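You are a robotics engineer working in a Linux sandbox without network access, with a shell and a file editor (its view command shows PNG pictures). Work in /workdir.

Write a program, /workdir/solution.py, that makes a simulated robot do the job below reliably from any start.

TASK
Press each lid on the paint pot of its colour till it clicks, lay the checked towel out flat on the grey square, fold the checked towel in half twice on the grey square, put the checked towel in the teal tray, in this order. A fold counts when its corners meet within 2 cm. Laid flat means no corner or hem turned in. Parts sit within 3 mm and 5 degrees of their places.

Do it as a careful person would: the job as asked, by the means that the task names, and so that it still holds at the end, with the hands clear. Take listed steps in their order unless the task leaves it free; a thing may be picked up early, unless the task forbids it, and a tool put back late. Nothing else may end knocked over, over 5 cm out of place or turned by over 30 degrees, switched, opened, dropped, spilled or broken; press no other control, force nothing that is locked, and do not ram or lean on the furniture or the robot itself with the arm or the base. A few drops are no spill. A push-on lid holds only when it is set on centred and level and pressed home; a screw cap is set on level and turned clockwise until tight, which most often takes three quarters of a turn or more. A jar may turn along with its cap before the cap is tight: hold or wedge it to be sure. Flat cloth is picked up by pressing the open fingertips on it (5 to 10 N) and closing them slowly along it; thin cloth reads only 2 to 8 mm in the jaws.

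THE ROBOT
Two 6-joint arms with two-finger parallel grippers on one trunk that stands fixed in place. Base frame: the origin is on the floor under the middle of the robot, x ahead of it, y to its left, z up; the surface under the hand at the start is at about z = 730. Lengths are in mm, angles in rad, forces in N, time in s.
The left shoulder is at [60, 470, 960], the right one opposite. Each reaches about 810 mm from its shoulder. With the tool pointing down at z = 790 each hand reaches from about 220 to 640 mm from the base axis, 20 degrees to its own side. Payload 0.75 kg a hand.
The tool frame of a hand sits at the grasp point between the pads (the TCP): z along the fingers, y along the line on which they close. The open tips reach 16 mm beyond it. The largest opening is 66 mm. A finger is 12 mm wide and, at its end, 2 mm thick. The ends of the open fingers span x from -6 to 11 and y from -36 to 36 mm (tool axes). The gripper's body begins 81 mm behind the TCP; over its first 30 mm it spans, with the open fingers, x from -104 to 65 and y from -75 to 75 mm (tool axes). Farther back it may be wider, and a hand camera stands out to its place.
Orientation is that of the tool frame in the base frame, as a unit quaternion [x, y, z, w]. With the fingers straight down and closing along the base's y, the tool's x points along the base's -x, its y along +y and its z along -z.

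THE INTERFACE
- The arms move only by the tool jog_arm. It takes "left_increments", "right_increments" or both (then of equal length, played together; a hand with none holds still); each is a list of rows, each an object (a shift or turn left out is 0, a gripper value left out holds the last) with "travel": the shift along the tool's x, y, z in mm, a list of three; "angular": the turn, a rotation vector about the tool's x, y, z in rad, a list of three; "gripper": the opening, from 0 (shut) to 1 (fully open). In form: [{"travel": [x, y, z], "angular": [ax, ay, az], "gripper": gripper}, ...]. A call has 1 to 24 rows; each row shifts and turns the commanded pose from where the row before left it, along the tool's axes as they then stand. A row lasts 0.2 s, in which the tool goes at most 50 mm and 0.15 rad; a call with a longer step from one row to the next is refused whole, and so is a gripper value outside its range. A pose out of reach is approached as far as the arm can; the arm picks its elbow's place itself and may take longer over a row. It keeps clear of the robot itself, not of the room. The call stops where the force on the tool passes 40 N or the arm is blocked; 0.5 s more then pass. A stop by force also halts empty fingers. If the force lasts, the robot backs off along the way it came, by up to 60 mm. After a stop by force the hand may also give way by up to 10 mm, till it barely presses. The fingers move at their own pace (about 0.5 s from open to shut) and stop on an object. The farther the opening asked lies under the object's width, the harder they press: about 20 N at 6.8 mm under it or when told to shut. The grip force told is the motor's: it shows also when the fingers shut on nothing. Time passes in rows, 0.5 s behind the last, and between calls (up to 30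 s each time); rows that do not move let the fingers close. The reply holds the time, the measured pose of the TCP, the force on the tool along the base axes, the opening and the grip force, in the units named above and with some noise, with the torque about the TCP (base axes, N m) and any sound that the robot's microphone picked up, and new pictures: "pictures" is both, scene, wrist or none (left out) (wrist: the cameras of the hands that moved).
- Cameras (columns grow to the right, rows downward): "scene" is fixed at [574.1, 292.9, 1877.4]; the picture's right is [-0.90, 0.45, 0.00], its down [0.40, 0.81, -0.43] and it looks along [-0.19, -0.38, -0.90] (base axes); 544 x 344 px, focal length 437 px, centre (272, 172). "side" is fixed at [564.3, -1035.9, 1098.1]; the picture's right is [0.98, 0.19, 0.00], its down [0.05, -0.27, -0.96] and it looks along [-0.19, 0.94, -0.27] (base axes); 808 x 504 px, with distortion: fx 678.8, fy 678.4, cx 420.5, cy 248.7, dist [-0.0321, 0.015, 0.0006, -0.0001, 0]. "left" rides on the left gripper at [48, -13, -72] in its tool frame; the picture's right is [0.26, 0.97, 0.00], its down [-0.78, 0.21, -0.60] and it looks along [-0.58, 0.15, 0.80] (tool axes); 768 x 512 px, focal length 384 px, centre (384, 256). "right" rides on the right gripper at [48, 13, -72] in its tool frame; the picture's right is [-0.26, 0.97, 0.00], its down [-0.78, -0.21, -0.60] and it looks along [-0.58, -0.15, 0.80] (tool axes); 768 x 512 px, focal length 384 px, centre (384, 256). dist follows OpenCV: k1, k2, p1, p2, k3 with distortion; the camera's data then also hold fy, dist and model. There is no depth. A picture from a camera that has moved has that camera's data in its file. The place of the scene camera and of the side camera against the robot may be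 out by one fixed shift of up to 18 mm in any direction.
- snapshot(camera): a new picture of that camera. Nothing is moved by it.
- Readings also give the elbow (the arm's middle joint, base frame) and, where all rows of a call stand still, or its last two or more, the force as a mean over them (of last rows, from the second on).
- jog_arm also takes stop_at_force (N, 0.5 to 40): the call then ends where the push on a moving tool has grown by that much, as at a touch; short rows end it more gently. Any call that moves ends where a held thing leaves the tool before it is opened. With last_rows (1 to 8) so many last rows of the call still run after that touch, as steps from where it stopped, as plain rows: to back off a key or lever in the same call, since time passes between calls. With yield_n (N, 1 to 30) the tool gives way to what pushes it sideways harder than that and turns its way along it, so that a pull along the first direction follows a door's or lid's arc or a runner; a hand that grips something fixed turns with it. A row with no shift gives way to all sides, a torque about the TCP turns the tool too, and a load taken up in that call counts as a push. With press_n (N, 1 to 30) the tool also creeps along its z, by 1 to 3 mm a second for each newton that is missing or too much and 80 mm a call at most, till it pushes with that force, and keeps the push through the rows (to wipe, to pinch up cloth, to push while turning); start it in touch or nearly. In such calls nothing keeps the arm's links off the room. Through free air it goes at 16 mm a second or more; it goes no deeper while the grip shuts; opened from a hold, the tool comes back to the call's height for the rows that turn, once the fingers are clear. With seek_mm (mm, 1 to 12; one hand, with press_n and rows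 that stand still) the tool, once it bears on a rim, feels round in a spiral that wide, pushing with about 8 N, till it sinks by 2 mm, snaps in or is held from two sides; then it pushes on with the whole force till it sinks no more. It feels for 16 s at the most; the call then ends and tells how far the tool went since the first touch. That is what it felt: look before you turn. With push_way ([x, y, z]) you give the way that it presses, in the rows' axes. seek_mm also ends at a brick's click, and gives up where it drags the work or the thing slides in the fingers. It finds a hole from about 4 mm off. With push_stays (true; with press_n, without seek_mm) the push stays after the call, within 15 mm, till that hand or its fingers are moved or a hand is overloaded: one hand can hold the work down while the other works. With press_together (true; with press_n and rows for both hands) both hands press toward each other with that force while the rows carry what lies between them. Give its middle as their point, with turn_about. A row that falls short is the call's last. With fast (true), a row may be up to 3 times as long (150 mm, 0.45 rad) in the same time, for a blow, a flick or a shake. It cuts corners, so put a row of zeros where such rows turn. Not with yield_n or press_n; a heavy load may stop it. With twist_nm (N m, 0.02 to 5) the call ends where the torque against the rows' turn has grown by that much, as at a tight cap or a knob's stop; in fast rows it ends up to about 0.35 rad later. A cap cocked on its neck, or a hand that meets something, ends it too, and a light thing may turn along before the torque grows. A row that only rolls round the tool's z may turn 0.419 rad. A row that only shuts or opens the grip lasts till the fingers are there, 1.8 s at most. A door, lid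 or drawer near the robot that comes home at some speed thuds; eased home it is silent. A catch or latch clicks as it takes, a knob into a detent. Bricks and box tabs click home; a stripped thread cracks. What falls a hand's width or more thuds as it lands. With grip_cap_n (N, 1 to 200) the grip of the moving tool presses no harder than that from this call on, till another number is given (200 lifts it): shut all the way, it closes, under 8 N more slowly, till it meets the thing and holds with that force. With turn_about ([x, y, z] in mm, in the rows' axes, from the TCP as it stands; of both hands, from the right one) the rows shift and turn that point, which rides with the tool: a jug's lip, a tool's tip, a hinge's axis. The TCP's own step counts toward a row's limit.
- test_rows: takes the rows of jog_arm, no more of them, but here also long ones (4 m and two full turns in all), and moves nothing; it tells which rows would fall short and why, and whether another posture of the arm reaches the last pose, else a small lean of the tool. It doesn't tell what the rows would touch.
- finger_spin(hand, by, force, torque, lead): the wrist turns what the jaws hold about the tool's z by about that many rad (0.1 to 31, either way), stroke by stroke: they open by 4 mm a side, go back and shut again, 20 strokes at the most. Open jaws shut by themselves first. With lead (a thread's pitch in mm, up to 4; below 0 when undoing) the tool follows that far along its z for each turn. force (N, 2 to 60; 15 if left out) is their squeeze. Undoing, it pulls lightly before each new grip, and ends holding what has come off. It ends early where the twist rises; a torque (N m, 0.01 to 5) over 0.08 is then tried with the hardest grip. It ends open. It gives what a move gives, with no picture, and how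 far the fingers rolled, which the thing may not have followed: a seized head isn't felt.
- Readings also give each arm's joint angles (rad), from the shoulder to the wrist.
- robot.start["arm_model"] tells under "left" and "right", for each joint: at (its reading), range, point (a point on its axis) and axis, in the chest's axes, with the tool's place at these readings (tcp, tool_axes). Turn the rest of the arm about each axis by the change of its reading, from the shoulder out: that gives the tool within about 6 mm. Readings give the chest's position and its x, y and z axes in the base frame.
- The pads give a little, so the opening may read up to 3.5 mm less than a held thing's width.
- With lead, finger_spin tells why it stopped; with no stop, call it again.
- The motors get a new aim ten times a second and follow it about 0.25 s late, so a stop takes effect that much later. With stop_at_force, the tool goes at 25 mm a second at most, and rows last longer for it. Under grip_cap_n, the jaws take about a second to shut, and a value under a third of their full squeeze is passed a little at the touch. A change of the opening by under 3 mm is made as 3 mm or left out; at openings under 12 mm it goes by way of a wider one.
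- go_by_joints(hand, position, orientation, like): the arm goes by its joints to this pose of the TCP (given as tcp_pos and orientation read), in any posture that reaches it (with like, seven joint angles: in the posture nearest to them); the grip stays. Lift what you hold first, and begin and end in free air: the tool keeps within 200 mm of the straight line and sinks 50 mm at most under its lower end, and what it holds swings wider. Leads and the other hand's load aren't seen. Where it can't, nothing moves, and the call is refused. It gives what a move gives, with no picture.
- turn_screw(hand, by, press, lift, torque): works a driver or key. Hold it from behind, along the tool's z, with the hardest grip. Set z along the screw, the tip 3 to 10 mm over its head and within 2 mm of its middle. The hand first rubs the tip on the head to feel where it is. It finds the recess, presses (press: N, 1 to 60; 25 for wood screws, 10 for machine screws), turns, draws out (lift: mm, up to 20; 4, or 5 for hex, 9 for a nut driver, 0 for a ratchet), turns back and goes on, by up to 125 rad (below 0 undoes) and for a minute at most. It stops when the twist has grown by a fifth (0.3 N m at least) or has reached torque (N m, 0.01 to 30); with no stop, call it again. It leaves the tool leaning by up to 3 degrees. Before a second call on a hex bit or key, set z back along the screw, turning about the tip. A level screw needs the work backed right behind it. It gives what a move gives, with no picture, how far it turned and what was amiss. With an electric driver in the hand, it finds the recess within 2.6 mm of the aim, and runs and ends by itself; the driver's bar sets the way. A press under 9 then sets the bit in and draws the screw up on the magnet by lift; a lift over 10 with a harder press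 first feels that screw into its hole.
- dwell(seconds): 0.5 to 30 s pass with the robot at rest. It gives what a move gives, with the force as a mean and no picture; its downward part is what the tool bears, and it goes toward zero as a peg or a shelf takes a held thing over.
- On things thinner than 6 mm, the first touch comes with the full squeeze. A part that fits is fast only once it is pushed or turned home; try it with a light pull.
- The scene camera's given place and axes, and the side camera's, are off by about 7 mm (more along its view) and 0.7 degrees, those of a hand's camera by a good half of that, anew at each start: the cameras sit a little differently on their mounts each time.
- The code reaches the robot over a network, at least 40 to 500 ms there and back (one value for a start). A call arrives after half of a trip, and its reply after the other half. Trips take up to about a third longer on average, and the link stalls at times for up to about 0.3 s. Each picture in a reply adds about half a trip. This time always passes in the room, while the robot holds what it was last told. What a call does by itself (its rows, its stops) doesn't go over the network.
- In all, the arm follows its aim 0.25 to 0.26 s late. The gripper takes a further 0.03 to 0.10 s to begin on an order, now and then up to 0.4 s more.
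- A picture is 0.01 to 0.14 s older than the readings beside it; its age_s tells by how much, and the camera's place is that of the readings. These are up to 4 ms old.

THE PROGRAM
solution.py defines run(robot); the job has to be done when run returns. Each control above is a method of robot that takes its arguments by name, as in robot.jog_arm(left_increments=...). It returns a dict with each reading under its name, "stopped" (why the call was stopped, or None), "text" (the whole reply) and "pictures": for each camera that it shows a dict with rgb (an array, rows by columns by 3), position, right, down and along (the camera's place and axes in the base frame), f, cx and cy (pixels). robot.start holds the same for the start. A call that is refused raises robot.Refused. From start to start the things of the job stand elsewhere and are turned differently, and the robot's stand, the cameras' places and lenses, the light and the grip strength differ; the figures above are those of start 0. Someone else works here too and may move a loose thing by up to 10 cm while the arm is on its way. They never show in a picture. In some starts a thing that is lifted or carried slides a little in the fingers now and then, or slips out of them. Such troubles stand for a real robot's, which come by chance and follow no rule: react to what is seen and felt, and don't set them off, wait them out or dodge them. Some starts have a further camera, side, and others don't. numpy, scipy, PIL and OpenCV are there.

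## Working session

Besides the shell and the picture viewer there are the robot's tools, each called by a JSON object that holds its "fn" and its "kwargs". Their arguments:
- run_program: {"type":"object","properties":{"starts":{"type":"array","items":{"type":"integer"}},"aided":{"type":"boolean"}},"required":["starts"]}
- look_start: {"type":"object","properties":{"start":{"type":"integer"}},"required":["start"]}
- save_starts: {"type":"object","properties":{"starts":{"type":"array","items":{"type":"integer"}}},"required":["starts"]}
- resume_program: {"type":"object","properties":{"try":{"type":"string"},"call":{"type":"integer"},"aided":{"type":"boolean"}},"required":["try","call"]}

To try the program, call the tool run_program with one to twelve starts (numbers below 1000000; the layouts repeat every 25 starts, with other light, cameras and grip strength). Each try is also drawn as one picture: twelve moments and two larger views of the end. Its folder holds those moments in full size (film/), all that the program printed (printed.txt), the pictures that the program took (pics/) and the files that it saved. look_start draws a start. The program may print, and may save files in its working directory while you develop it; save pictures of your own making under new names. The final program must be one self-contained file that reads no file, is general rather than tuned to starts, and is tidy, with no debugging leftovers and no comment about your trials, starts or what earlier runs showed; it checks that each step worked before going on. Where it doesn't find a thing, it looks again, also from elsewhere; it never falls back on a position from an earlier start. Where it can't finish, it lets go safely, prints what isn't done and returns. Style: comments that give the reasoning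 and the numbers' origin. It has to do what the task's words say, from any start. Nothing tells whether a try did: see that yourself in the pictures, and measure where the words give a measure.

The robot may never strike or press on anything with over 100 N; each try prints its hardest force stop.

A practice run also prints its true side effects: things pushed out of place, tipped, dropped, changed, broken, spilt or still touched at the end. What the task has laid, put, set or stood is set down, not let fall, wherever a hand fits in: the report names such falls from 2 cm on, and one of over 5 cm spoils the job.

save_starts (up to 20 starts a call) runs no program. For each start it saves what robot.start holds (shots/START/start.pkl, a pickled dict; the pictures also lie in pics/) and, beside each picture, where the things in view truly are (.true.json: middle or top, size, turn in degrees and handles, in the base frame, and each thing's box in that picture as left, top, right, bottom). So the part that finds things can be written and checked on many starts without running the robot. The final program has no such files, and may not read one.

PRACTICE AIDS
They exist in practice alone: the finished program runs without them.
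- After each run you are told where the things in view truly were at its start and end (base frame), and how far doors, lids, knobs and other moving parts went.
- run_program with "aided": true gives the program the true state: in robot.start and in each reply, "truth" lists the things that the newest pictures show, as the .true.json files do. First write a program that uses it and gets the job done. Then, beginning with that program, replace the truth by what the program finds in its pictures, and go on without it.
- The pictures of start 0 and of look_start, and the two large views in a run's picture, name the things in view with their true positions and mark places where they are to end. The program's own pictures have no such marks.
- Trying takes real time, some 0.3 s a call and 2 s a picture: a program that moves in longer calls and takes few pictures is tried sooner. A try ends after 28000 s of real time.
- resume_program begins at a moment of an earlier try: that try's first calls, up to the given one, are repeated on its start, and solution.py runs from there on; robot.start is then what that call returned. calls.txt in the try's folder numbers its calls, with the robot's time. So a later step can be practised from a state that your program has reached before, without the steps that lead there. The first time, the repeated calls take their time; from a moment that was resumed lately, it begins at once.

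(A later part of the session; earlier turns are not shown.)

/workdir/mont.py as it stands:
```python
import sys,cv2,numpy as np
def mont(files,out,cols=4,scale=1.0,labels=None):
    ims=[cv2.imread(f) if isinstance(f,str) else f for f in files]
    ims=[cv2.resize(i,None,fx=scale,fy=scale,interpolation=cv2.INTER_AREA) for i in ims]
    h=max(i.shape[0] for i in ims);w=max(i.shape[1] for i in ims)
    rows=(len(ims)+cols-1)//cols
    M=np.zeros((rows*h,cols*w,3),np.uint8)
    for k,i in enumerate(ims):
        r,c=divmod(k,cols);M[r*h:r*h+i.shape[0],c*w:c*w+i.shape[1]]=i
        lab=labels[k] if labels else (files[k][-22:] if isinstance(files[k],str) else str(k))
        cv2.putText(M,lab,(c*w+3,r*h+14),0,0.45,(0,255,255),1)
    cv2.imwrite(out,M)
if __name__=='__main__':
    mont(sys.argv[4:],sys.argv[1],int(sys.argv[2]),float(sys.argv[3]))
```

```bash
cd /workdir; which gcc cc g++ clang; python3 -c "
import numpy,scipy,cv2,PIL;print(numpy.__version__,scipy.__version__,cv2.__version__)
import pkgutil;print([m.name for m in pkgutil.iter_modules() if 'site-packages' in str(m.module_finder)])"
python3 mont.py tmp/a.png 2 1 shots/{1,8,12,23}/pics/000_side.png;python3 mont.py tmp/b.png 2 1 shots/{1,8,12,23}/pics/000_right.png
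```

```text
2.3.5 1.16.1 4.12.0
['OpenGL', 'PIL', 'absl', 'etils', 'fsspec', 'glfw', 'importlib_resources', 'mujoco', 'numpy', 'scipy', 'typing_extensions', 'zipp']which: no gcc in (/usr/local/sbin:/usr/local/bin:/usr/sbin:/usr/bin:/sbin:/bin)
which: no cc in (/usr/local/sbin:/usr/local/bin:/usr/sbin:/usr/bin:/sbin:/bin)
which: no g++ in (/usr/local/sbin:/usr/local/bin:/usr/sbin:/usr/bin:/sbin:/bin)
which: no clang in (/usr/local/sbin:/usr/local/bin:/usr/sbin:/usr/bin:/sbin:/bin)
```

View /workdir/tmp/a.png

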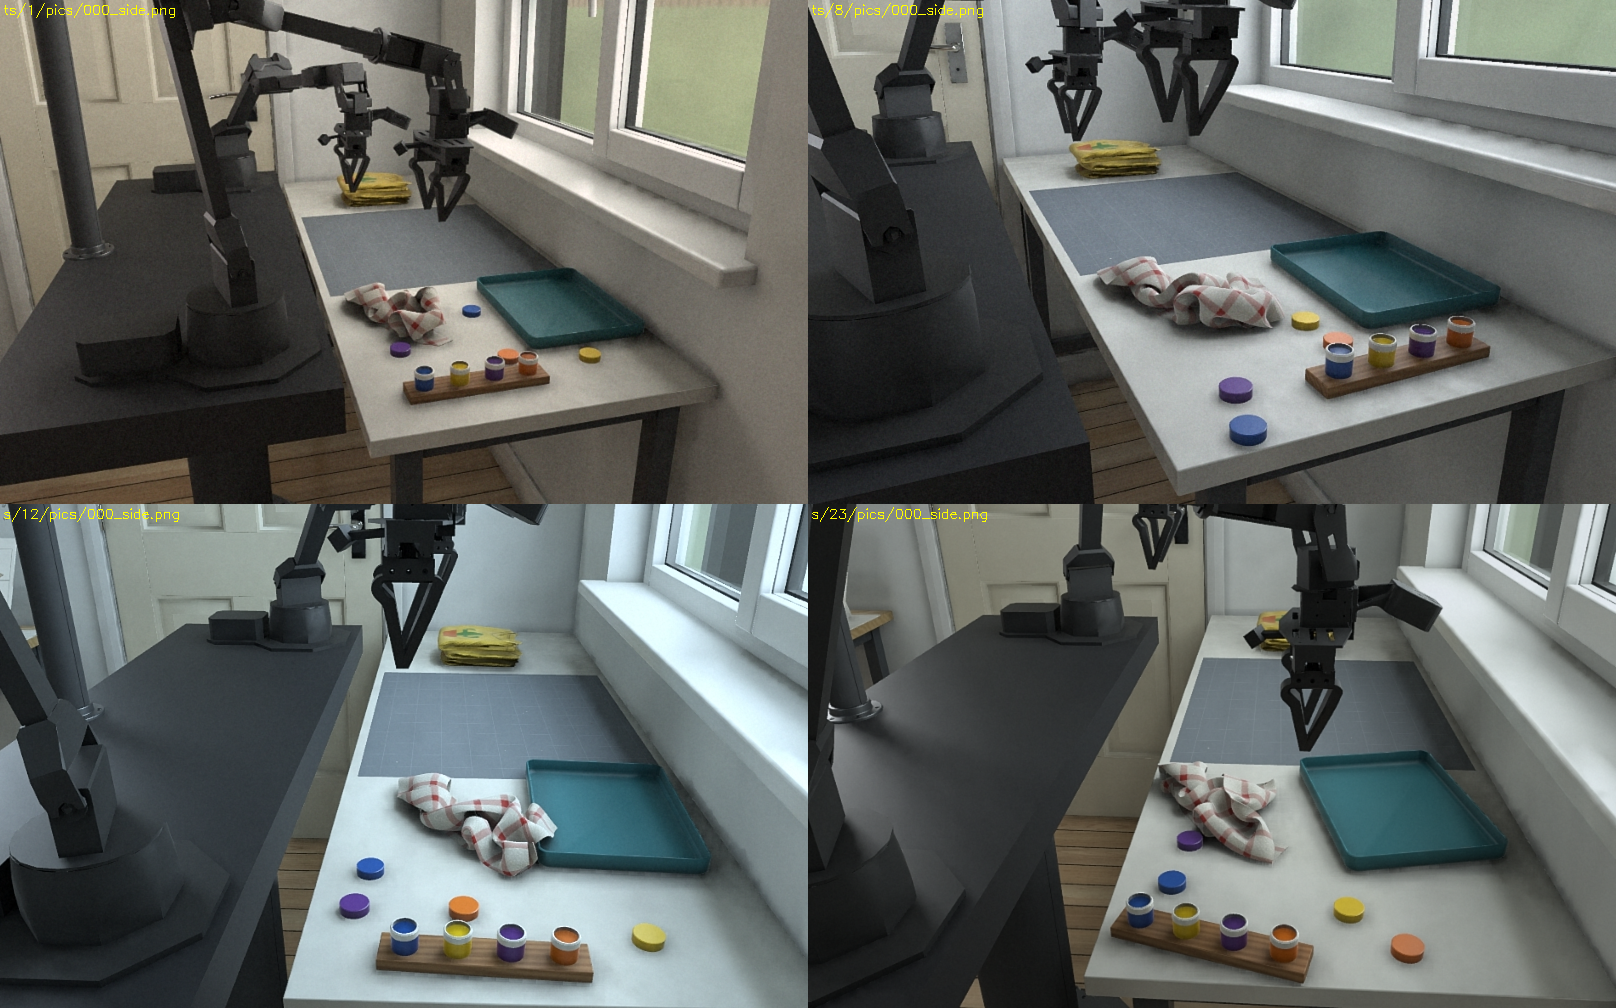

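View /workdir/tmp/b.png

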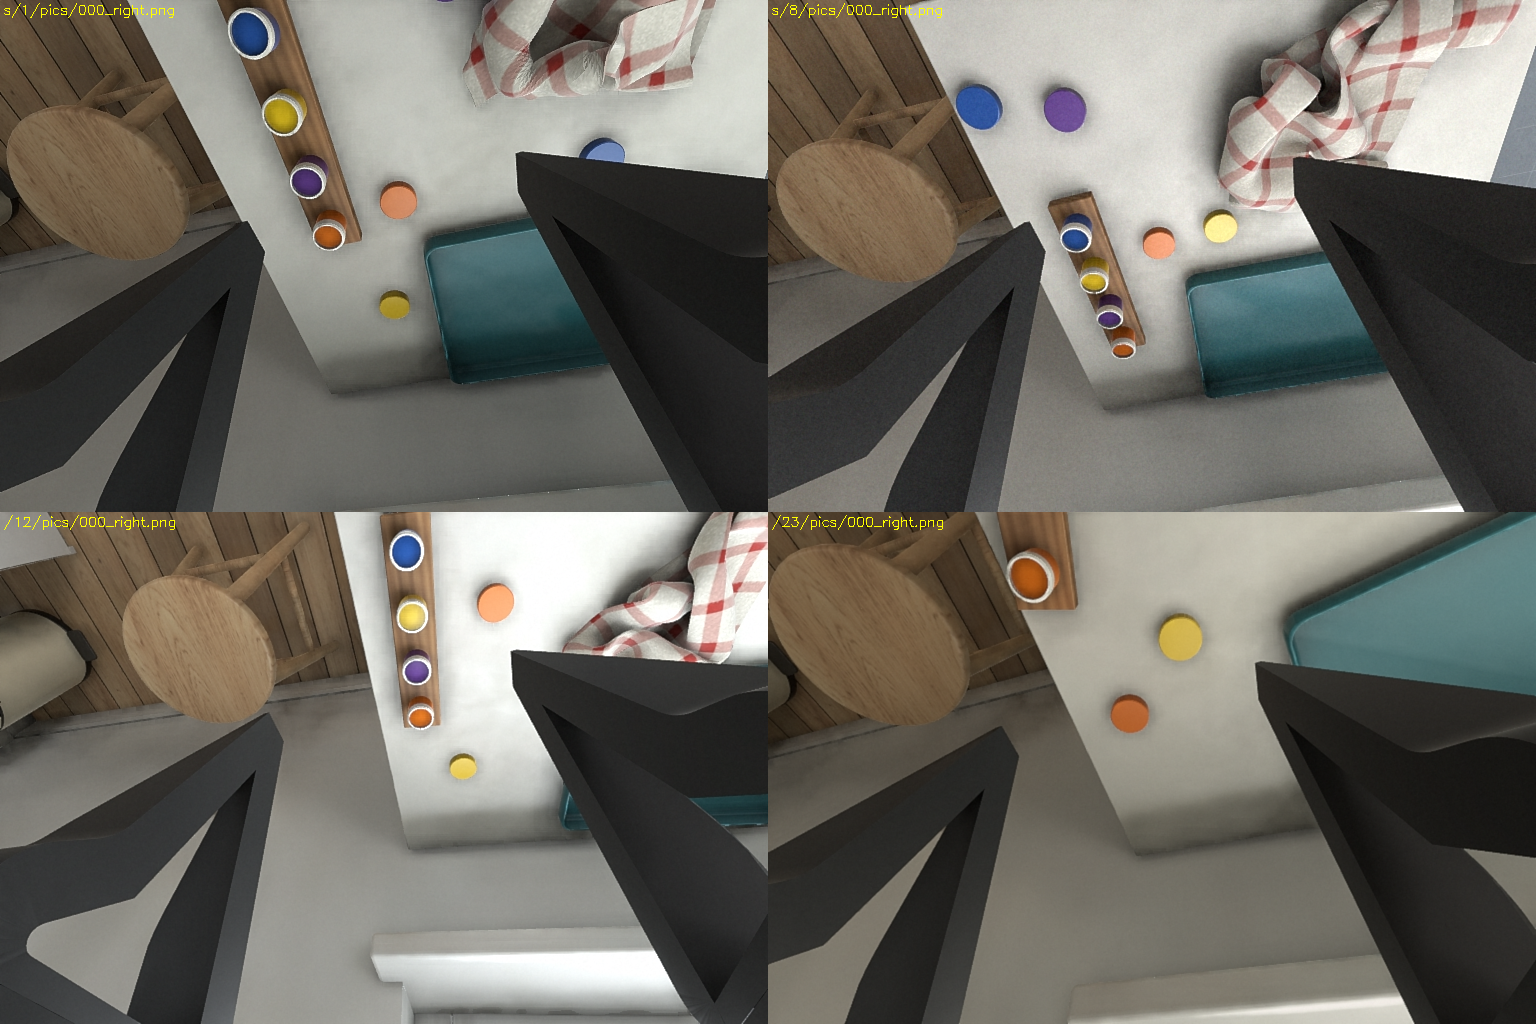

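```bash
cd /workdir; mkdir -p dev; cat > dev/lib0.py <<'E'
import numpy as np, cv2, time, pickle
from scipy.spatial.transform import Rotation as Rot
np.set_printoptions(precision=1,suppress=True,linewidth=200)
DOWN=np.diag([-1.,1,-1])
def rv(v): return Rot.from_rotvec(v).as_matrix()
def lg(R): return Rot.from_matrix(R).as_rotvec()
def ori(yaw=0,tilt=0,toward=0):
    y,t,a=np.radians([yaw,tilt,toward])
    return rv(np.array([np.sin(a),-np.cos(a),0])*t)@rv([0,0,y])@DOWN
LOG=[]
class Bot:
    def __init__(s,robot):
        s.r=robot; s.last=robot.start; s.cmd={}
        for h in('left','right'): s.cmd[h]=s.pose(h)
    def pose(s,h):
        return np.array(s.last[h+'_tcp_pos'],float),Rot.from_quat(s.last[h+'_orientation']).as_matrix()
    def rows(s,h,p,R=None,g=None,step=40,n=None,ang=0.14):
        p0,R0=s.cmd[h]; p=np.array(p,float); R=R0 if R is None else R
        w=lg(R0.T@R)
        if n is None: n=max(1,int(np.ceil(max(np.linalg.norm(p-p0)/step,np.linalg.norm(w)/ang))))
        out=[]
        for k in range(n):
            Rk=R0@rv(w*k/n)
            row={'travel':(Rk.T@(p-p0)/n).tolist(),'angular':(w/n).tolist()}
            if g is not None: row['gripper']=g
            out.append(row)
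        s.cmd[h]=(p,R)
        return out
    def jog(s,note='',**k):
        t=time.time()
        r=s.r.jog_arm(**k); s.last={**s.last,**r}; LOG.append((note,r,dict(s.cmd)))
        for h in('left','right'):
            if h+'_increments' in k:
                p,R=s.pose(h)
                print(note,h,'t=%.1f real=%.1f'%(r['time_s'],time.time()-t),'p',p,'err',p-s.cmd[h][0],'rot',np.degrees(lg(R@s.cmd[h][1].T)),'F',r[h+'_ft_force'],'w',r[h+'_gripper_width'],r[h+'_grip_force'],r['stopped'])
        return r
    def go(s,h,p,R=None,g=None,step=40,n=None,note='',hold=0,**k):
        rows=s.rows(h,p,R,g,step,n)+[{'travel':[0,0,0]}]*hold
        while len(rows)>24:
            s.jog(**{h+'_increments':rows[:24]}); rows=rows[24:]
        return s.jog(note,**{h+'_increments':rows},**k)
def dump(name='log.pkl'):
    pickle.dump(LOG,open(name,'wb'))
E
cat > dev/e1.py <<'E'
def run(robot):
    b=Bot(robot)
    print(dir(robot))
    r=b.go('right',[330,-420,900],ori(),pictures='both',note='a'); print(r['text']); print(r.keys())
    r=b.go('right',[330,-420,900],note='still')
    r=b.go('right',[330,-420,900],note='still',hold=3)
    for d in (1,2,3,4,6,8,6,4,2,0,-2,-4):
        r=b.go('right',[330+d,-420,900],note='dx%d'%d)
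    for d in (2,4,6,8,4,2,0,-2,-4):
        r=b.go('right',[330,-420+d,900],note='dy%d'%d)
    r=b.go('right',[340,-380,800],ori(),g=0,pictures='wrist',note='low')
    r=b.go('right',[340,-380,730],step=5,stop_at_force=6,pictures='wrist',note='touch'); print(r['text'])
    r=b.go('right',b.cmd['right'][0],note='still',hold=3)
    r=b.go('right',b.cmd['right'][0]+[0,0,60],note='up',g=1)
    r=b.go('right',b.cmd['right'][0]+[0,0,100],note='up',g=1)
    r=b.go('left',[400,200,950],ori(),pictures='both',note='l')
    r=b.go('left',[400,200,780],ori(),g=0,pictures='wrist',note='l')
    r=b.go('left',[400,200,730],step=5,stop_at_force=6,pictures='wrist',note='touch'); print(r['text'])
    r=b.go('left',b.cmd['left'][0]+[0,0,200],note='up',g=1)
    r=robot.test_rows(left_increments=[{'travel':[-400,-300,100]}]);print(r)
    r=robot.snapshot(camera='scene');print(r['text'],r.keys())
    dump()
E
cat dev/lib0.py dev/e1.py > solution.py
```

```text
(no output)
```

{"fn": "run_program", "kwargs": {"starts": [0], "aided": true}}

```text
start 0: the program ran to its end; ended at 47 s after 35 calls; force stops 0; side effects: none; picture: runs/003_start0/film.png
truly, at the start (base frame, mm): four-pot paint set middle [411.0, -517.0, 750.0], turned -90.0 degrees; blue paint lid middle [272.0, -402.0, 735.0], turned -98.0 degrees; yellow paint lid middle [425.0, -298.0, 735.0], turned 15.0 degrees; purple paint lid middle [397.0, -446.0, 735.0], turned -85.0 degrees; orange paint lid middle [451.0, -447.0, 735.0], turned 83.0 degrees; checked towel middle [320.0, -221.0, 747.0], its own corners [[232.0, -80.0, 749.0], [248.0, -161.0, 731.0], [428.0, -328.0, 731.0], [377.0, -182.0, 746.0]], 28% lying open; grey square top [430.0, 195.0, 730.0], turned -90.0 degrees;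 towel tray top [572.0, -260.0, 734.0], turned -90.0 degrees; teal tray middle [572.0, -260.0, 742.0], turned -90.0 degrees
truly, at the end (base frame, mm): four-pot paint set middle [411.0, -517.0, 750.0], turned -90.0 degrees; blue paint lid middle [272.0, -402.0, 735.0], turned -98.0 degrees; yellow paint lid middle [425.0, -298.0, 735.0], turned 15.0 degrees; purple paint lid middle [397.0, -446.0, 735.0], turned -85.0 degrees; orange paint lid middle [451.0, -447.0, 735.0], turned 83.0 degrees; checked towel middle [320.0, -221.0, 747.0], its own corners [[232.0, -80.0, 749.0], [248.0, -161.0, 731.0], [428.0, -328.0, 731.0], [377.0, -182.0, 746.0]], 28% lying open; grey square top [430.0, 195.0, 730.0], turned -90.0 degrees; towel tray top [572.0, -260.0, 734.0], turned -90.0 degrees; teal tray middle [572.0, -260.0, 742.0], turned -90.0 degrees; yellow t-shirt middle [397.0, 599.0, 782.0], its own corners (two of the hem, then the upper outer ends) [[494.0, 630.0, 779.0], [491.0, 566.0, 785.0], [425.0, 544.0, 780.0], [418.0, 655.0, 780.0]], the middle of its top edge [496.0, 600.0, 777.0], 27% lying open; folded yellow t-shirt middle [415.0, 593.0, 760.0], turned -89.0 degrees; folded yellow t-shirt middle [410.0, 597.0, 740.0], turned -91.0 degrees
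rot [-0.1  1.   0.1] F [-0.8, -0.6, -1.9] w 66.0 0.1 None
{'stopped': None, 'text': 'left hand would fall short: row 1 (row 1: the arm is stretched; short by 355.0 mm and 0.0 rad; no clear posture reaches the last pose from here)', 'left hand would fall short': 'row 1 (row 1: the arm is stretched; short by 355.0 mm and 0.0 rad; no clear posture reaches the last pose from here)', 'truth': [{'name': 'four-pot paint set', 'centre': [411.0, -517.0, 750.0], 'size': [44.0, 216.0, 41.0], 'yaw': -90.0, 'tilt': 0, 'foot_top_z': [730.0, 771.0]}, {'name': 'blue paint lid', 'centre': [272.0, -402.0, 735.0], 'size': [34.0, 34.0, 11.0], 'yaw': -98.0, 'tilt': 0, 'foot_top_z': [730.0, 741.0]}, {'name': 'yellow paint lid', 'centre': [425.0, -298.0, 735.0], 'size': [34.0, 34.0, 11.0], 'yaw': 15.0, 'tilt': 0, 'foot_top_z': [730.0, 741.0]}, {'name': 'purple paint lid', 'centre': [397.0, -446.0, 735.0], 'size': [34.0, 34.0, 11.0], 'yaw': -85.0, 'tilt': 0, 'foot_top_z': [730.0, 741.0]}, {'name': 'orange paint lid', 'centre': [451.0, -447.0, 735.0], 'size': [34.0, 34.0, 11.0], 'yaw': 83.0, 'tilt': 0, 'foot_top_z': [730.0, 741.0]}, {'name': 'checked towel', 'centre': [320.0, -221.0, 747.0], 'corners': [[378.0, -360.0, 736.0], [428.0, -328.0, 731.0], [232.0, -80.0, 749.0], [232.0, -80.0, 749.0]], 'top_z': 788.0, 'own_corners': [[232.0, -80.0, 749.0], [248.0, -161.0, 731.0], [428.0, -328.0, 731.0], [377.0, -182.0, 746.0]], 'lies_open': 0.28}, {'name': 'grey square', 'top': [430.0, 195.0, 730.0], 'size': [560.0, 500.0], 'yaw': -90.0}, {'name': 'towel tray', 'top': [572.0, -260.0, 734.0], 'size': [274.0, 209.0], 'yaw': -90.0}, {'name': 'teal tray', 'centre': [572.0, -260.0, 742.0], 'size': [280.0, 215.0, 25.0], 'yaw': -90.0, 'tilt': 0, 'foot_top_z': [730.0, 755.0]}, {'name': 'yellow t-shirt', 'centre':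 [397.0, 599.0, 782.0], 'corners': [[306.0, 521.0, 781.0], [483.0, 510.0, 781.0], [489.0, 686.0, 771.0], [312.0, 681.0, 782.0]], 'top_z': 798.0, 'own_corners': [[494.0, 630.0, 779.0], [491.0, 566.0, 785.0], [425.0, 544.0, 780.0], [418.0, 655.0, 780.0]], 'lies_open': 0.27, 'neck': [496.0, 600.0, 777.0]}, {'name': 'folded yellow t-shirt', 'centre': [415.0, 593.0, 760.0], 'size': [180.0, 199.0, 20.0], 'yaw': -89.0, 'tilt': 0, 'foot_top_z': [750.0, 771.0]}, {'name': 'folded yellow t-shirt', 'centre': [410.0, 597.0, 740.0], 'size': [180.0, 199.0, 20.0], 'yaw': -91.0, 'tilt': 0, 'foot_top_z': [727.0, 752.0]}], 'pictures': {}}
taken dict_keys(['stopped', 'text', 'taken', 'truth', 'pictures'])
```

```bash
cd /workdir; ls
```

```text
dev
mont.py
pics
runs
shots
solution.py
start0
tmp
truth.py
```

```bash
cd /workdir; ls -R runs/003_start0; cut -c1-260 runs/003_start0/printed.txt; head -5 runs/003_start0/calls.txt | cut -c1-300
```

```text
runs/003_start0:
calls.txt
film
film.png
log.pkl
pics
printed.txt
solution.py

runs/003_start0/film:
00_0s.png
01_2s.png
02_7s.png
03_12s.png
04_17s.png
05_23s.png
06_28s.png
07_34s.png
08_39s.png
09_44s.png
10_47s.png
11_47s.png

runs/003_start0/pics:
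000_left.json
000_left.png
000_right.json
000_right.png
000_scene.json
000_scene.png
000_side.json
000_side.png
001_right.json
001_right.png
001_scene.json
001_scene.png
029_right.json
029_right.png
031_right.json
031_right.png
036_left.json
036_left.png
036_scene.json
036_scene.png
037_left.json
037_left.png
038_left.json
038_left.png
042_scene.json
042_scene.png
['Refused', '__class__', '__delattr__', '__dict__', '__dir__', '__doc__', '__eq__', '__firstlineno__', '__format__', '__ge__', '__getattr__', '__getattribute__', '__getstate__', '__gt__', '__hash__', '__init__', '__init_subclass__', '__le__', '__lt__', '__modu
a right t=1.7 real=3.1 p [ 332.1 -419.5  906.4] err [2.1 0.5 6.4] rot [ 0.3 -0.7 -0.1] F [0.4, 1.2, 2.6] w 66.0 0.1 None
time_s: 1.7
left_tcp_pos: [288.6, -14.5, 970.4]
left_orientation: [0.001, 1.0, 0.007, -0.004]
left_ft_force: [-2.0, 4.7, -2.6]
left_wrist_torque: [-0.04, -0.04, 0.01]
left_gripper_width: 66.0
left_grip_force: 0.1
left_joint angles: [1.129, 0.707, 0.0, 0.796, 0.002, 1.658, 1.127]
left_elbow: [163.1, 252.9, 1149.0]
right_tcp_pos: [332.1, -419.5, 906.4]
right_orientation: [0.001, 1.0, 0.003, 0.006]
right_ft_force: [0.4, 1.2, 2.6]
right_wrist_torque: [-0.04, 0.11, 0.02]
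right_gripper_width: 66.0
right_grip_force: 0.1
right_joint angles: [0.18, -0.131, 0.0, 2.262, 0.005, 1.0, 0.178]
right_elbow: [79.9, -466.1, 1265.1]
right joints allow a turn about the tool's z of: [2.793, -3.142]
chest position: [0.1, 0.0, 960.2]
chest axes: [[1.0, 0.0, 0.0], [0.0, 1.0, 0.0], [0.0, 0.0, 1.0]]
dict_keys(['stopped', 'text', 'time_s', 'left_tcp_pos', 'left_orientation', 'left_ft_force', 'left_wrist_torque', 'left_gripper_width', 'left_grip_force', 'left_joint angles', 'left_elbow', 'right_tcp_pos', 'right_orientation', 'right_ft_force', 'right_wrist_t
still right t=3.1 real=1.5 p [ 331.9 -420.   904.4] err [1.9 0.  4.4] rot [ 0.3 -0.7 -0.1] F [-0.4, 0.0, 1.8] w 66.0 0.1 None
still right t=4.7 real=1.4 p [ 331.6 -420.1  904. ] err [ 1.6 -0.1  4. ] rot [ 0.3 -0.6 -0.1] F [-1.0, -0.1, 1.7] w 66.0 0.0 None
dx1 right t=5.8 real=1.2 p [ 331.4 -420.2  902.7] err [ 0.4 -0.2  2.7] rot [ 0.3 -0.3 -0.1] F [-0.4, 0.4, 1.9] w 66.0 0.2 None
dx2 right t=6.8 real=1.1 p [ 331.3 -420.2  902.4] err [-0.7 -0.2  2.4] rot [ 0.3 -0.3 -0.1] F [-2.8, -0.2, 1.7] w 66.0 0.1 None
dx3 right t=7.8 real=1.3 p [ 331.1 -420.3  901.3] err [-1.9 -0.3  1.3] rot [ 0.3 -0.1 -0.1] F [-3.7, -0.9, -0.2] w 66.0 0.0 None
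dx4 right t=8.8 real=0.9 p [ 331.3 -420.4  900.1] err [-2.7 -0.4  0.1] rot [ 0.3  0.1 -0.1] F [-4.2, -1.2, 1.0] w 66.0 0.0 None
dx6 right t=9.9 real=1.1 p [ 333.6 -420.   900.2] err [-2.4  0.   0.2] rot [ 0.3  0.  -0.2] F [-3.9, -1.0, 0.4] w 66.0 0.1 None
dx8 right t=10.9 real=1.0 p [ 334.7 -419.6  900.2] err [-3.3  0.4  0.2] rot [ 0.3  0.  -0.1] F [-4.3, 0.2, -0.4] w 66.0 0.0 None
dx6 right t=12.0 real=1.1 p [ 335.5 -419.6  900.2] err [-0.5  0.4  0.2] rot [ 0.3  0.  -0.1] F [-0.7, -1.1, -0.1] w 66.0 0.2 None
dx4 right t=13.0 real=1.3 p [ 335.5 -419.6  900.2] err [1.5 0.4 0.2] rot [ 0.3  0.  -0.1] F [0.9, 0.2, 0.2] w 66.0 0.0 None
dx2 right t=14.1 real=1.2 p [ 334.5 -419.8  899.8] err [ 2.5  0.2 -0.2] rot [ 0.3  0.1 -0.1] F [2.8, -0.1, 0.6] w 66.0 0.2 None
dx0 right t=15.2 real=1.2 p [ 331.2 -419.6  897.8] err [ 1.2  0.4 -2.2] rot [ 0.2  0.6 -0.1] F [4.0, 1.1, -0.2] w 66.0 0.1 None
dx-2 right t=16.2 real=1.3 p [ 328.7 -419.6  896.2] err [ 0.7  0.4 -3.8] rot [ 0.1  0.9 -0.1] F [4.4, 0.6, -0.6] w 66.0 0.0 None
dx-4 right t=17.2 real=1.2 p [ 326.6 -419.7  896.3] err [ 0.6  0.3 -3.7] rot [ 0.1  1.  -0.1] F [3.8, 0.5, -1.0] w 66.0 0.1 None
dy2 right t=18.3 real=1.6 p [ 326.3 -418.8  896.2] err [-3.7 -0.8 -3.8] rot [ 0.1  1.  -0.1] F [-1.2, -0.6, -1.4] w 66.0 0.0 None
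dy4 right t=19.4 real=1.0 p [ 326.1 -416.4  896.5] err [-3.9 -0.4 -3.5] rot [ 0.1  0.9 -0.2] F [-2.4, 1.1, -1.2] w 66.0 0.2 None
dy6 right t=20.4 real=1.0 p [ 326.2 -414.3  896.9] err [-3.8 -0.3 -3.1] rot [ 0.2  0.8 -0.1] F [-1.2, -1.1, -1.1] w 66.0 0.1 None
dy8 right t=21.5 real=0.9 p [ 326.8 -412.5  897.2] err [-3.2 -0.5 -2.8] rot [ 0.2  0.7 -0.1] F [-3.1, -0.8, -0.8] w 66.0 0.1 None
dy4 right t=22.6 real=0.9 p [ 327.7 -415.5  897.6] err [-2.3  0.5 -2.4] rot [ 0.2  0.6 -0.2] F [-1.3, 0.1, -0.6] w 66.0 0.0 None
dy2 right t=23.6 real=1.5 p [ 328.1 -417.4  897.8] err [-1.9  0.6 -2.2] rot [ 0.2  0.6 -0.2] F [0.2, 1.0, -0.4] w 66.0 0.1 None
dy0 right t=24.6 real=0.9 p [ 328.5 -419.1  897.7] err [-1.5  0.9 -2.3] rot [ 0.2  0.6 -0.2] F [0.8, 0.3, -2.0] w 66.0 0.0 None
dy-2 right t=25.7 real=1.6 p [ 329.1 -420.7  897.7] err [-0.9  1.3 -2.3] rot [ 0.2  0.6 -0.1] F [0.2, -0.1, -1.8] w 66.0 0.0 None
dy-4 right t=26.9 real=1.7 p [ 329.2 -422.3  897.9] err [-0.8  1.7 -2.1] rot [ 0.2  0.6 -0.1] F [1.1, 1.1, -0.7] w 66.0 0.0 None
low right t=28.3 real=3.5 p [ 341.6 -378.5  807.2] err [1.6 1.5 7.2] rot [ 0.5 -0.5  0. ] F [1.1, -0.1, 1.4] w 0.0 15.9 None
touch right t=32.1 real=4.5 p [ 343.9 -377.4  745.3] err [ 3.9  2.6 15.3] rot [ 0.3 -0.3  0. ] F [-2.0, 0.0, 6.8] w 0.0 15.6 stopped in row 14 (right hand): the force on the tool changed by as much as was asked; the commanded pose now lies on the row's line, a
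time_s: 32.1
left_tcp_pos: [288.7, -15.1, 971.9]
left_orientation: [0.001, 1.0, 0.007, -0.005]
left_ft_force: [-1.4, 4.3, -2.5]
left_wrist_torque: [-0.05, -0.04, -0.01]
left_gripper_width: 66.0
left_grip_force: 0.1
left_joint angles: [1.129, 0.709, 0.0, 0.785, 0.003, 1.663, 1.127]
left_elbow: [163.1, 252.9, 1149.0]
right_tcp_pos: [343.9, -377.4, 745.3]
right_orientation: [0.0, 1.0, 0.003, 0.003]
right_ft_force: [-2.0, 0.0, 6.8]
right_wrist_torque: [0.04, -0.13, 0.02]
right_gripper_width: 0.0
right_grip_force: 15.6
right_joint angles: [0.312, 0.384, 0.0, 2.311, 0.007, 0.438, 0.304]
right_elbow: [219.9, -418.1, 1216.1]
right joints allow a turn about the tool's z of: [2.793, -3.316]
chest position: [-0.0, 0.1, 960.2]
chest axes: [[1.0, 0.0, 0.0001], [0.0, 1.0, -0.0001], [-0.0001, 0.0001, 1.0]]
stopped in row 14 (right hand): the force on the tool changed by as much as was asked; the commanded pose now lies on the row's line, as far along as the tool got
still right t=33.9 real=1.6 p [ 343.8 -377.3  745.3] err [ 3.8  2.7 15.3] rot [ 0.3 -0.3  0. ] F [-2.2, -1.1, 1.5] w 0.0 15.3 None
up right t=35.1 real=1.6 p [ 337.8 -379.9  795.9] err [-2.2  0.1  5.9] rot [-0.1  0.9  0. ] F [-0.7, -0.1, -2.6] w 66.0 0.1 None
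up right t=36.6 real=1.1 p [ 337.5 -380.1  895. ] err [-2.5 -0.1  5. ] rot [-0.1  1.   0. ] F [-0.1, -0.8, -1.5] w 66.0 0.0 None
l left t=38.9 real=3.0 p [400.2 197.6 943.2] err [ 0.2 -2.4 -6.8] rot [0.3 1.4 0.1] F [4.1, -3.6, -0.4] w 66.0 0.1 None
l left t=41.1 real=2.5 p [402.9 194.8 790.3] err [ 2.9 -5.2 10.3] rot [-1.1 -0.3  0.2] F [2.1, -0.7, 1.6] w 0.0 15.5 None
touch left t=44.3 real=4.2 p [401.3 195.1 747.1] err [ 1.3 -4.9 17.1] rot [-1.1 -0.1  0.1] F [0.2, 0.5, 1.9] w 0.0 15.7 stopped in row 10 (left hand): the force on the tool changed by as much as was asked; the commanded pose now lies on the row's line, as far 
time_s: 44.3
left_tcp_pos: [401.3, 195.1, 747.1]
left_orientation: [-0.001, 1.0, -0.01, 0.001]
left_ft_force: [0.2, 0.5, 1.9]
left_wrist_torque: [-0.07, -0.06, -0.01]
left_gripper_width: 0.0
left_grip_force: 15.7
left_joint angles: [0.672, 0.648, 0.0, 1.731, 0.021, 0.75, 0.658]
left_elbow: [239.0, 327.9, 1164.2]
right_tcp_pos: [339.4, -379.4, 898.1]
right_orientation: [-0.001, 1.0, 0.0, -0.006]
right_ft_force: [-0.7, -1.0, 0.4]
right_wrist_torque: [0.0, -0.08, 0.01]
right_gripper_width: 66.0
right_grip_force: 0.0
right_joint angles: [0.312, -0.047, 0.0, 2.199, 0.003, 1.002, 0.307]
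right_elbow: [103.0, -456.1, 1262.0]
left joints allow a turn about the tool's z of: [3.665, -2.269]
chest position: [0.1, 0.0, 960.2]
chest axes: [[1.0, 0.0, 0.0], [0.0, 1.0, 0.0], [0.0, 0.0, 1.0]]
stopped in row 10 (left hand): the force on the tool changed by as much as was asked; the commanded pose now lies on the row's line, as far along as the tool got
up left t=46.2 real=2.3 p [396.1 200.9 932.9] err [-3.9  0.9  2.9] rot [-0.1  1.   0.1] F [-0.8, -0.6, -1.9] w 66.0 0.1 None
{'stopped': None, 'text': 'left hand would fall short: row 1 (row 1: the arm is stretched; short by 355.0 mm and 0.0 rad; no clear posture reaches the last pose from here)', 'left hand would fall short': 'row 1 (row 1: the arm is stretched; short by 355.0 mm a
taken dict_keys(['stopped', 'text', 'taken', 'truth', 'pictures'])
1 1.7 s jog_arm
2 3.1 s jog_arm
3 4.7 s jog_arm
4 5.8 s jog_arm
5 6.8 s jog_arm
```

View /workdir/runs/003_start0/film.png

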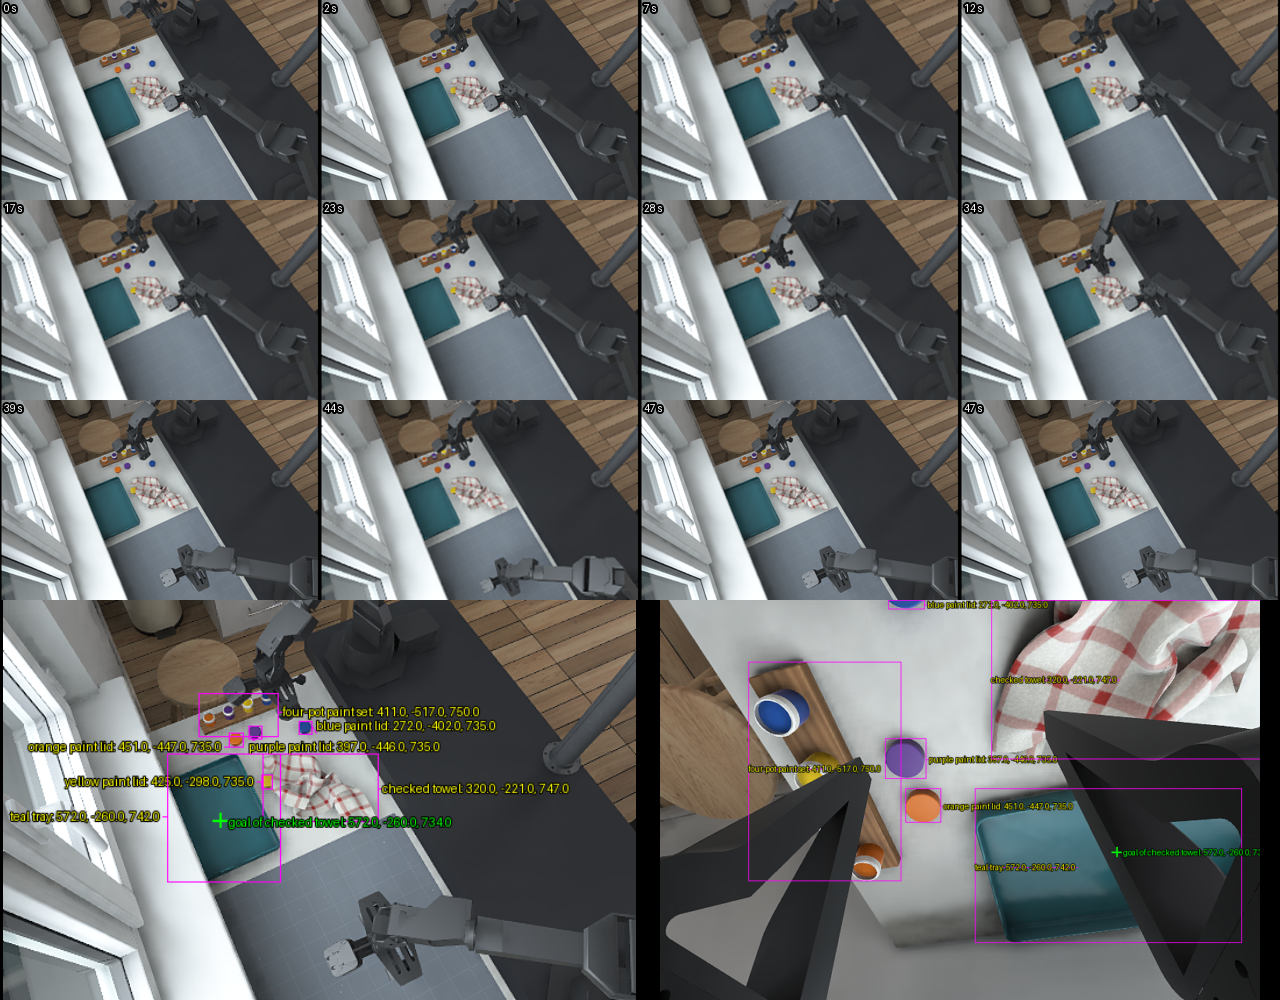

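```bash
cd /workdir; cat > geo.py <<'E'
import numpy as np,json,cv2,pickle
np.set_printoptions(precision=1,suppress=True,linewidth=200)
def cam(f):
    c=json.load(open(f.replace('.png','.json')))
    for k in('position','right','down','along'): c[k]=np.array(c[k])
    c['bgr']=cv2.imread(f); c['rgb']=c['bgr'][...,::-1].copy(); return c
def proj(c,P):
    P=np.atleast_2d(P)-c['position']; z=P@c['along']
    x=P@c['right']/z;y=P@c['down']/z
    if 'dist' in c:
        k1,k2,p1,p2,k3=c['dist'];r=x*x+y*y;s=1+k1*r+k2*r*r; x,y=x*s,y*s
    return np.c_[x*c['f']+c['cx'],y*c['f']+c['cy']]
def ray(c,u,v):
    return c['along']+c['right']*(u-c['cx'])/c['f']+c['down']*(v-c['cy'])/c['f']
def hit(c,u,v,z=730):
    d=ray(c,u,v);return c['position']+d*(z-c['position'][2])/d[2]
def tri(obs):
    A=np.zeros((3,3));b=np.zeros(3)
    for c,u,v in obs:
        d=ray(c,u,v);d/=np.linalg.norm(d);M=np.eye(3)-np.outer(d,d);A+=M;b+=M@c['position']
    return np.linalg.solve(A,b)
E
python3 -c "
from geo import *
import cv2
for s in (0,):
  for n in('scene','side'):
    c=cam(f'shots/{s}/pics/000_{n}.png'); cv2.imwrite(f'tmp/{n}.png',cv2.resize(c['bgr'],None,fx=2,fy=2,interpolation=cv2.INTER_CUBIC))
"
```

```text
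(no output)
```

View /workdir/tmp/scene.png

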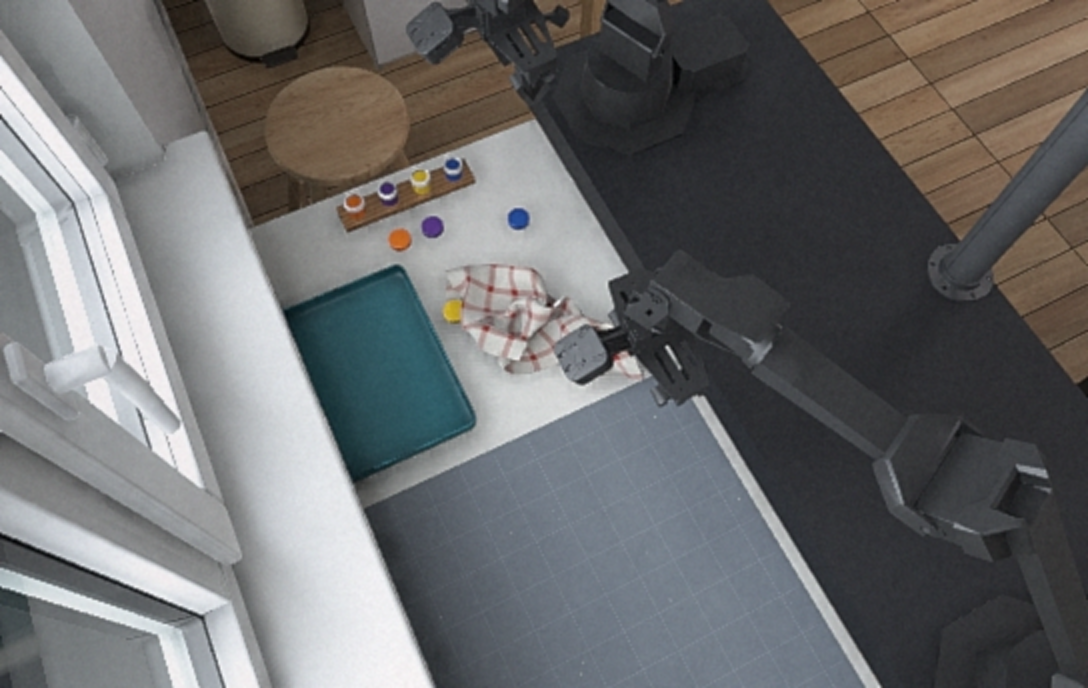

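View /workdir/tmp/side.png

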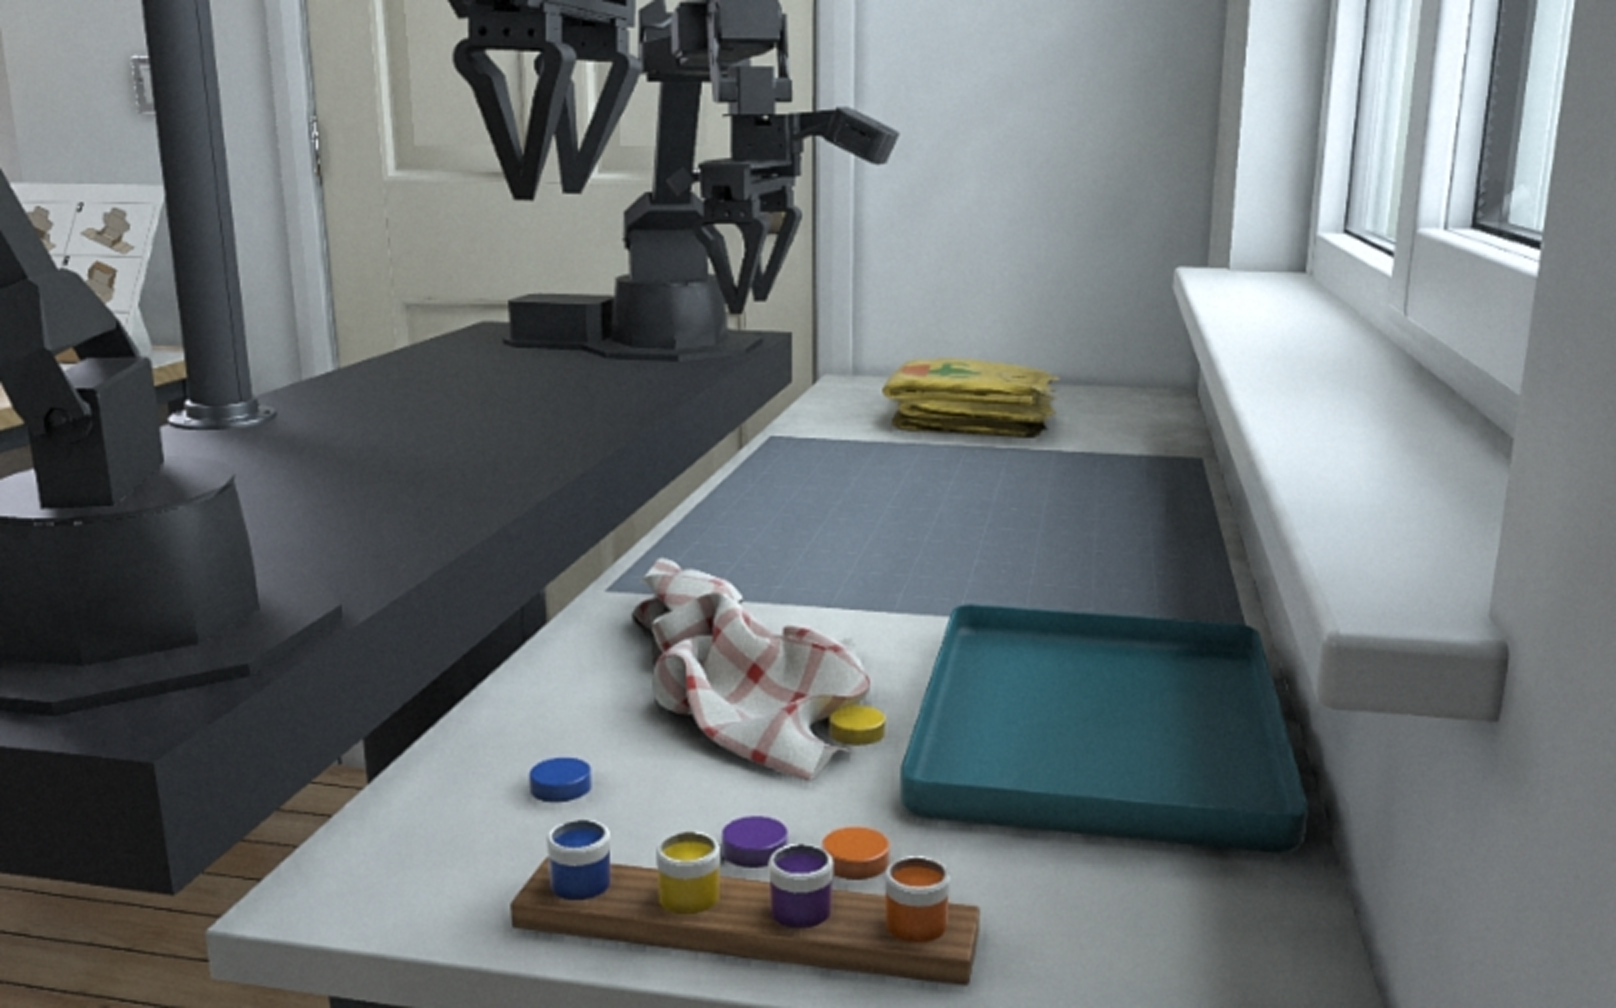

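```bash
cd /workdir; python3 -c "
from geo import *
a=cam('shots/0/pics/000_scene.png');b=cam('shots/0/pics/000_side.png')
print('sill front corner',tri([(a,207/2,132/2),(b,1328/2,634/2)]))
print('sill back corner',tri([(a,165/2,146/2),(b,1505/2,644/2)]))
print('table corner',hit(a,535/2,120/2),hit(b,210/2,930/2))
print('table back',hit(a,250/2,230/2),hit(b,1340/2,880/2))
for z in (830,):
  print('bench',hit(b,172/2,762/2,z),hit(b,792/2,333/2,z),hit(a,880/2,680/2,z),hit(a,640/2,260/2,z))
for z in (900,920,940): print('sill',hit(b,1178/2,268/2,z),hit(a,435/2,688/2,z))
print('lid',hit(a,518/2,218/2,741),hit(b,560/2,770/2,741))
print('pots',[tri([(a,u/2,v/2),(b,x/2,y/2)]) for u,v,x,y in [(453,166,580,833),(421,178,688,845),(387,190,801,857),(354,202,918,870)]])
print('mat',hit(a,688/2,366/2),hit(b,606/2,590/2),hit(b,768/2,436/2),hit(b,1203/2,459/2))
print('handle',hit(a,178/2,425/2,1100),hit(a,178/2,425/2,1200),hit(a,178/2,425/2,1300))
"
```

```text
sill front corner [ 640.8 -595.2  933.7]
sill back corner [ 696.4 -595.7  934.9]
table corner [ 162.  -569.3  730. ] [ 166.2 -545.6  730. ]
table back [ 651.9 -573.2  730. ] [ 693.  -397.9  730. ]
bench [ 179.3 -570.   830. ] [170.2 644.1 830. ] [200.9 388.4 830. ] [ 175.5 -209.2  830. ]
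sill [653.7 855.2 900. ] [645.8 181.8 900. ]
sill [644.6 664.2 920. ] [644.4 184.1 920. ]
sill [635.6 473.3 940. ] [642.9 186.4 940. ]
lid [ 273.7 -401.5  741. ] [ 273.5 -381.8  741. ]
pots [array([ 334.7, -507.5,  778.9]), array([ 387.4, -508.8,  779.2]), array([ 441.5, -511.1,  780.2]), array([ 494.2, -512.7,  780.7])]
mat [161.8 -72.1 730. ] [179.8 -60.5 730. ] [175.1 493.  730. ] [676.6 477.4 730. ]
handle [ 756.2 -115.9 1100. ] [ 732.8  -63.3 1200. ] [ 709.3  -10.7 1300. ]
```

```bash
cd /workdir; cat >> dev/lib0.py <<'E'
SH={'left':np.array([60,470,960.]),'right':np.array([60,-470,960.])}
def reach_ori(h,p,lim=575,roll=0):
    p=np.array(p,float); d=p-SH[h]; az=np.degrees(np.arctan2(d[1],d[0]))
    for t in range(0,91,2):
        R=ori(az,t,az)
        if np.linalg.norm(d-200*R[:,2])<lim: break
    return R@rv([0,0,np.radians(roll)])
def thing(r,n):
    for t in r['truth']:
        if t['name']==n: return t
def towel(b):
    r=b.r.snapshot(camera='scene'); t=thing(r,'checked towel'); 
    if t: print('towel',t['own_corners'],t['lies_open'],t['top_z'])
    return t
def resync(b,h):
    b.cmd[h]=(b.pose(h)[0],b.cmd[h][1])
def pinch(b,h,xy,R,g=0.6,z=730,press=7):
    b.go(h,[xy[0],xy[1],z+80],R,g=g,note='over',pictures='wrist')
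    p0=np.array([xy[0],xy[1],z+80]);
    b.go(h,[xy[0],xy[1],z],R,step=8,stop_at_force=7,note='down')
    b.cmd[h]=(np.array([xy[0],xy[1],b.pose(h)[0][2]]),R)
    rows=[{'gripper':float(x)} for x in np.linspace(g,0,7)]+[{},{}]
    b.jog('pinch',**{h+'_increments':rows},press_n=press,push_way=(R.T@[0,0,-1]).tolist(),pictures='wrist')
    b.cmd[h]=(np.array([xy[0],xy[1],b.pose(h)[0][2]-5]),R)
E
cat > dev/e2.py <<'E'
def run(robot):
    b=Bot(robot)
    t=thing(robot.start,'checked towel'); sq=np.array(thing(robot.start,'grey square')['top'])
    C=np.array(t['own_corners']); c=C[np.argmax(C[:,1])]; d=np.array(t['centre'])-c; d[2]=0
    q=c+d/np.linalg.norm(d)*25
    pinch(b,'left',q,reach_ori('left',[q[0],q[1],746]))
    p=b.cmd['left'][0]
    b.go('left',p+[0,0,120],note='lift',pictures='both',step=30); towel(b)
    P=np.array([sq[0]-80,sq[1]-100,1230])
    b.go('left',P,ori(-45,70,-45),note='lift',step=30,hold=3); towel(b)
    robot.snapshot(camera='side')
    b.go('right',[300,-300,1000],ori(70,50,70),pictures='wrist',note='look')
    P=np.array([sq[0]-80,sq[1]-200,1150])
    b.go('left',P,ori(-45,45,-45),note='lay',step=30,hold=3); towel(b)
    P=np.array([sq[0]-80,sq[1]+240,770])
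    b.go('left',P,reach_ori('left',P),note='lay',step=25,hold=3); towel(b)
    b.go('left',P,g=1,hold=3)
    b.go('left',[sq[0]-200,sq[1]+50,1100],ori(0),pictures='wrist'); towel(b);robot.snapshot(camera='side')
    dump()
E
cat dev/lib0.py dev/e2.py > solution.py
```

```text
(no output)
```

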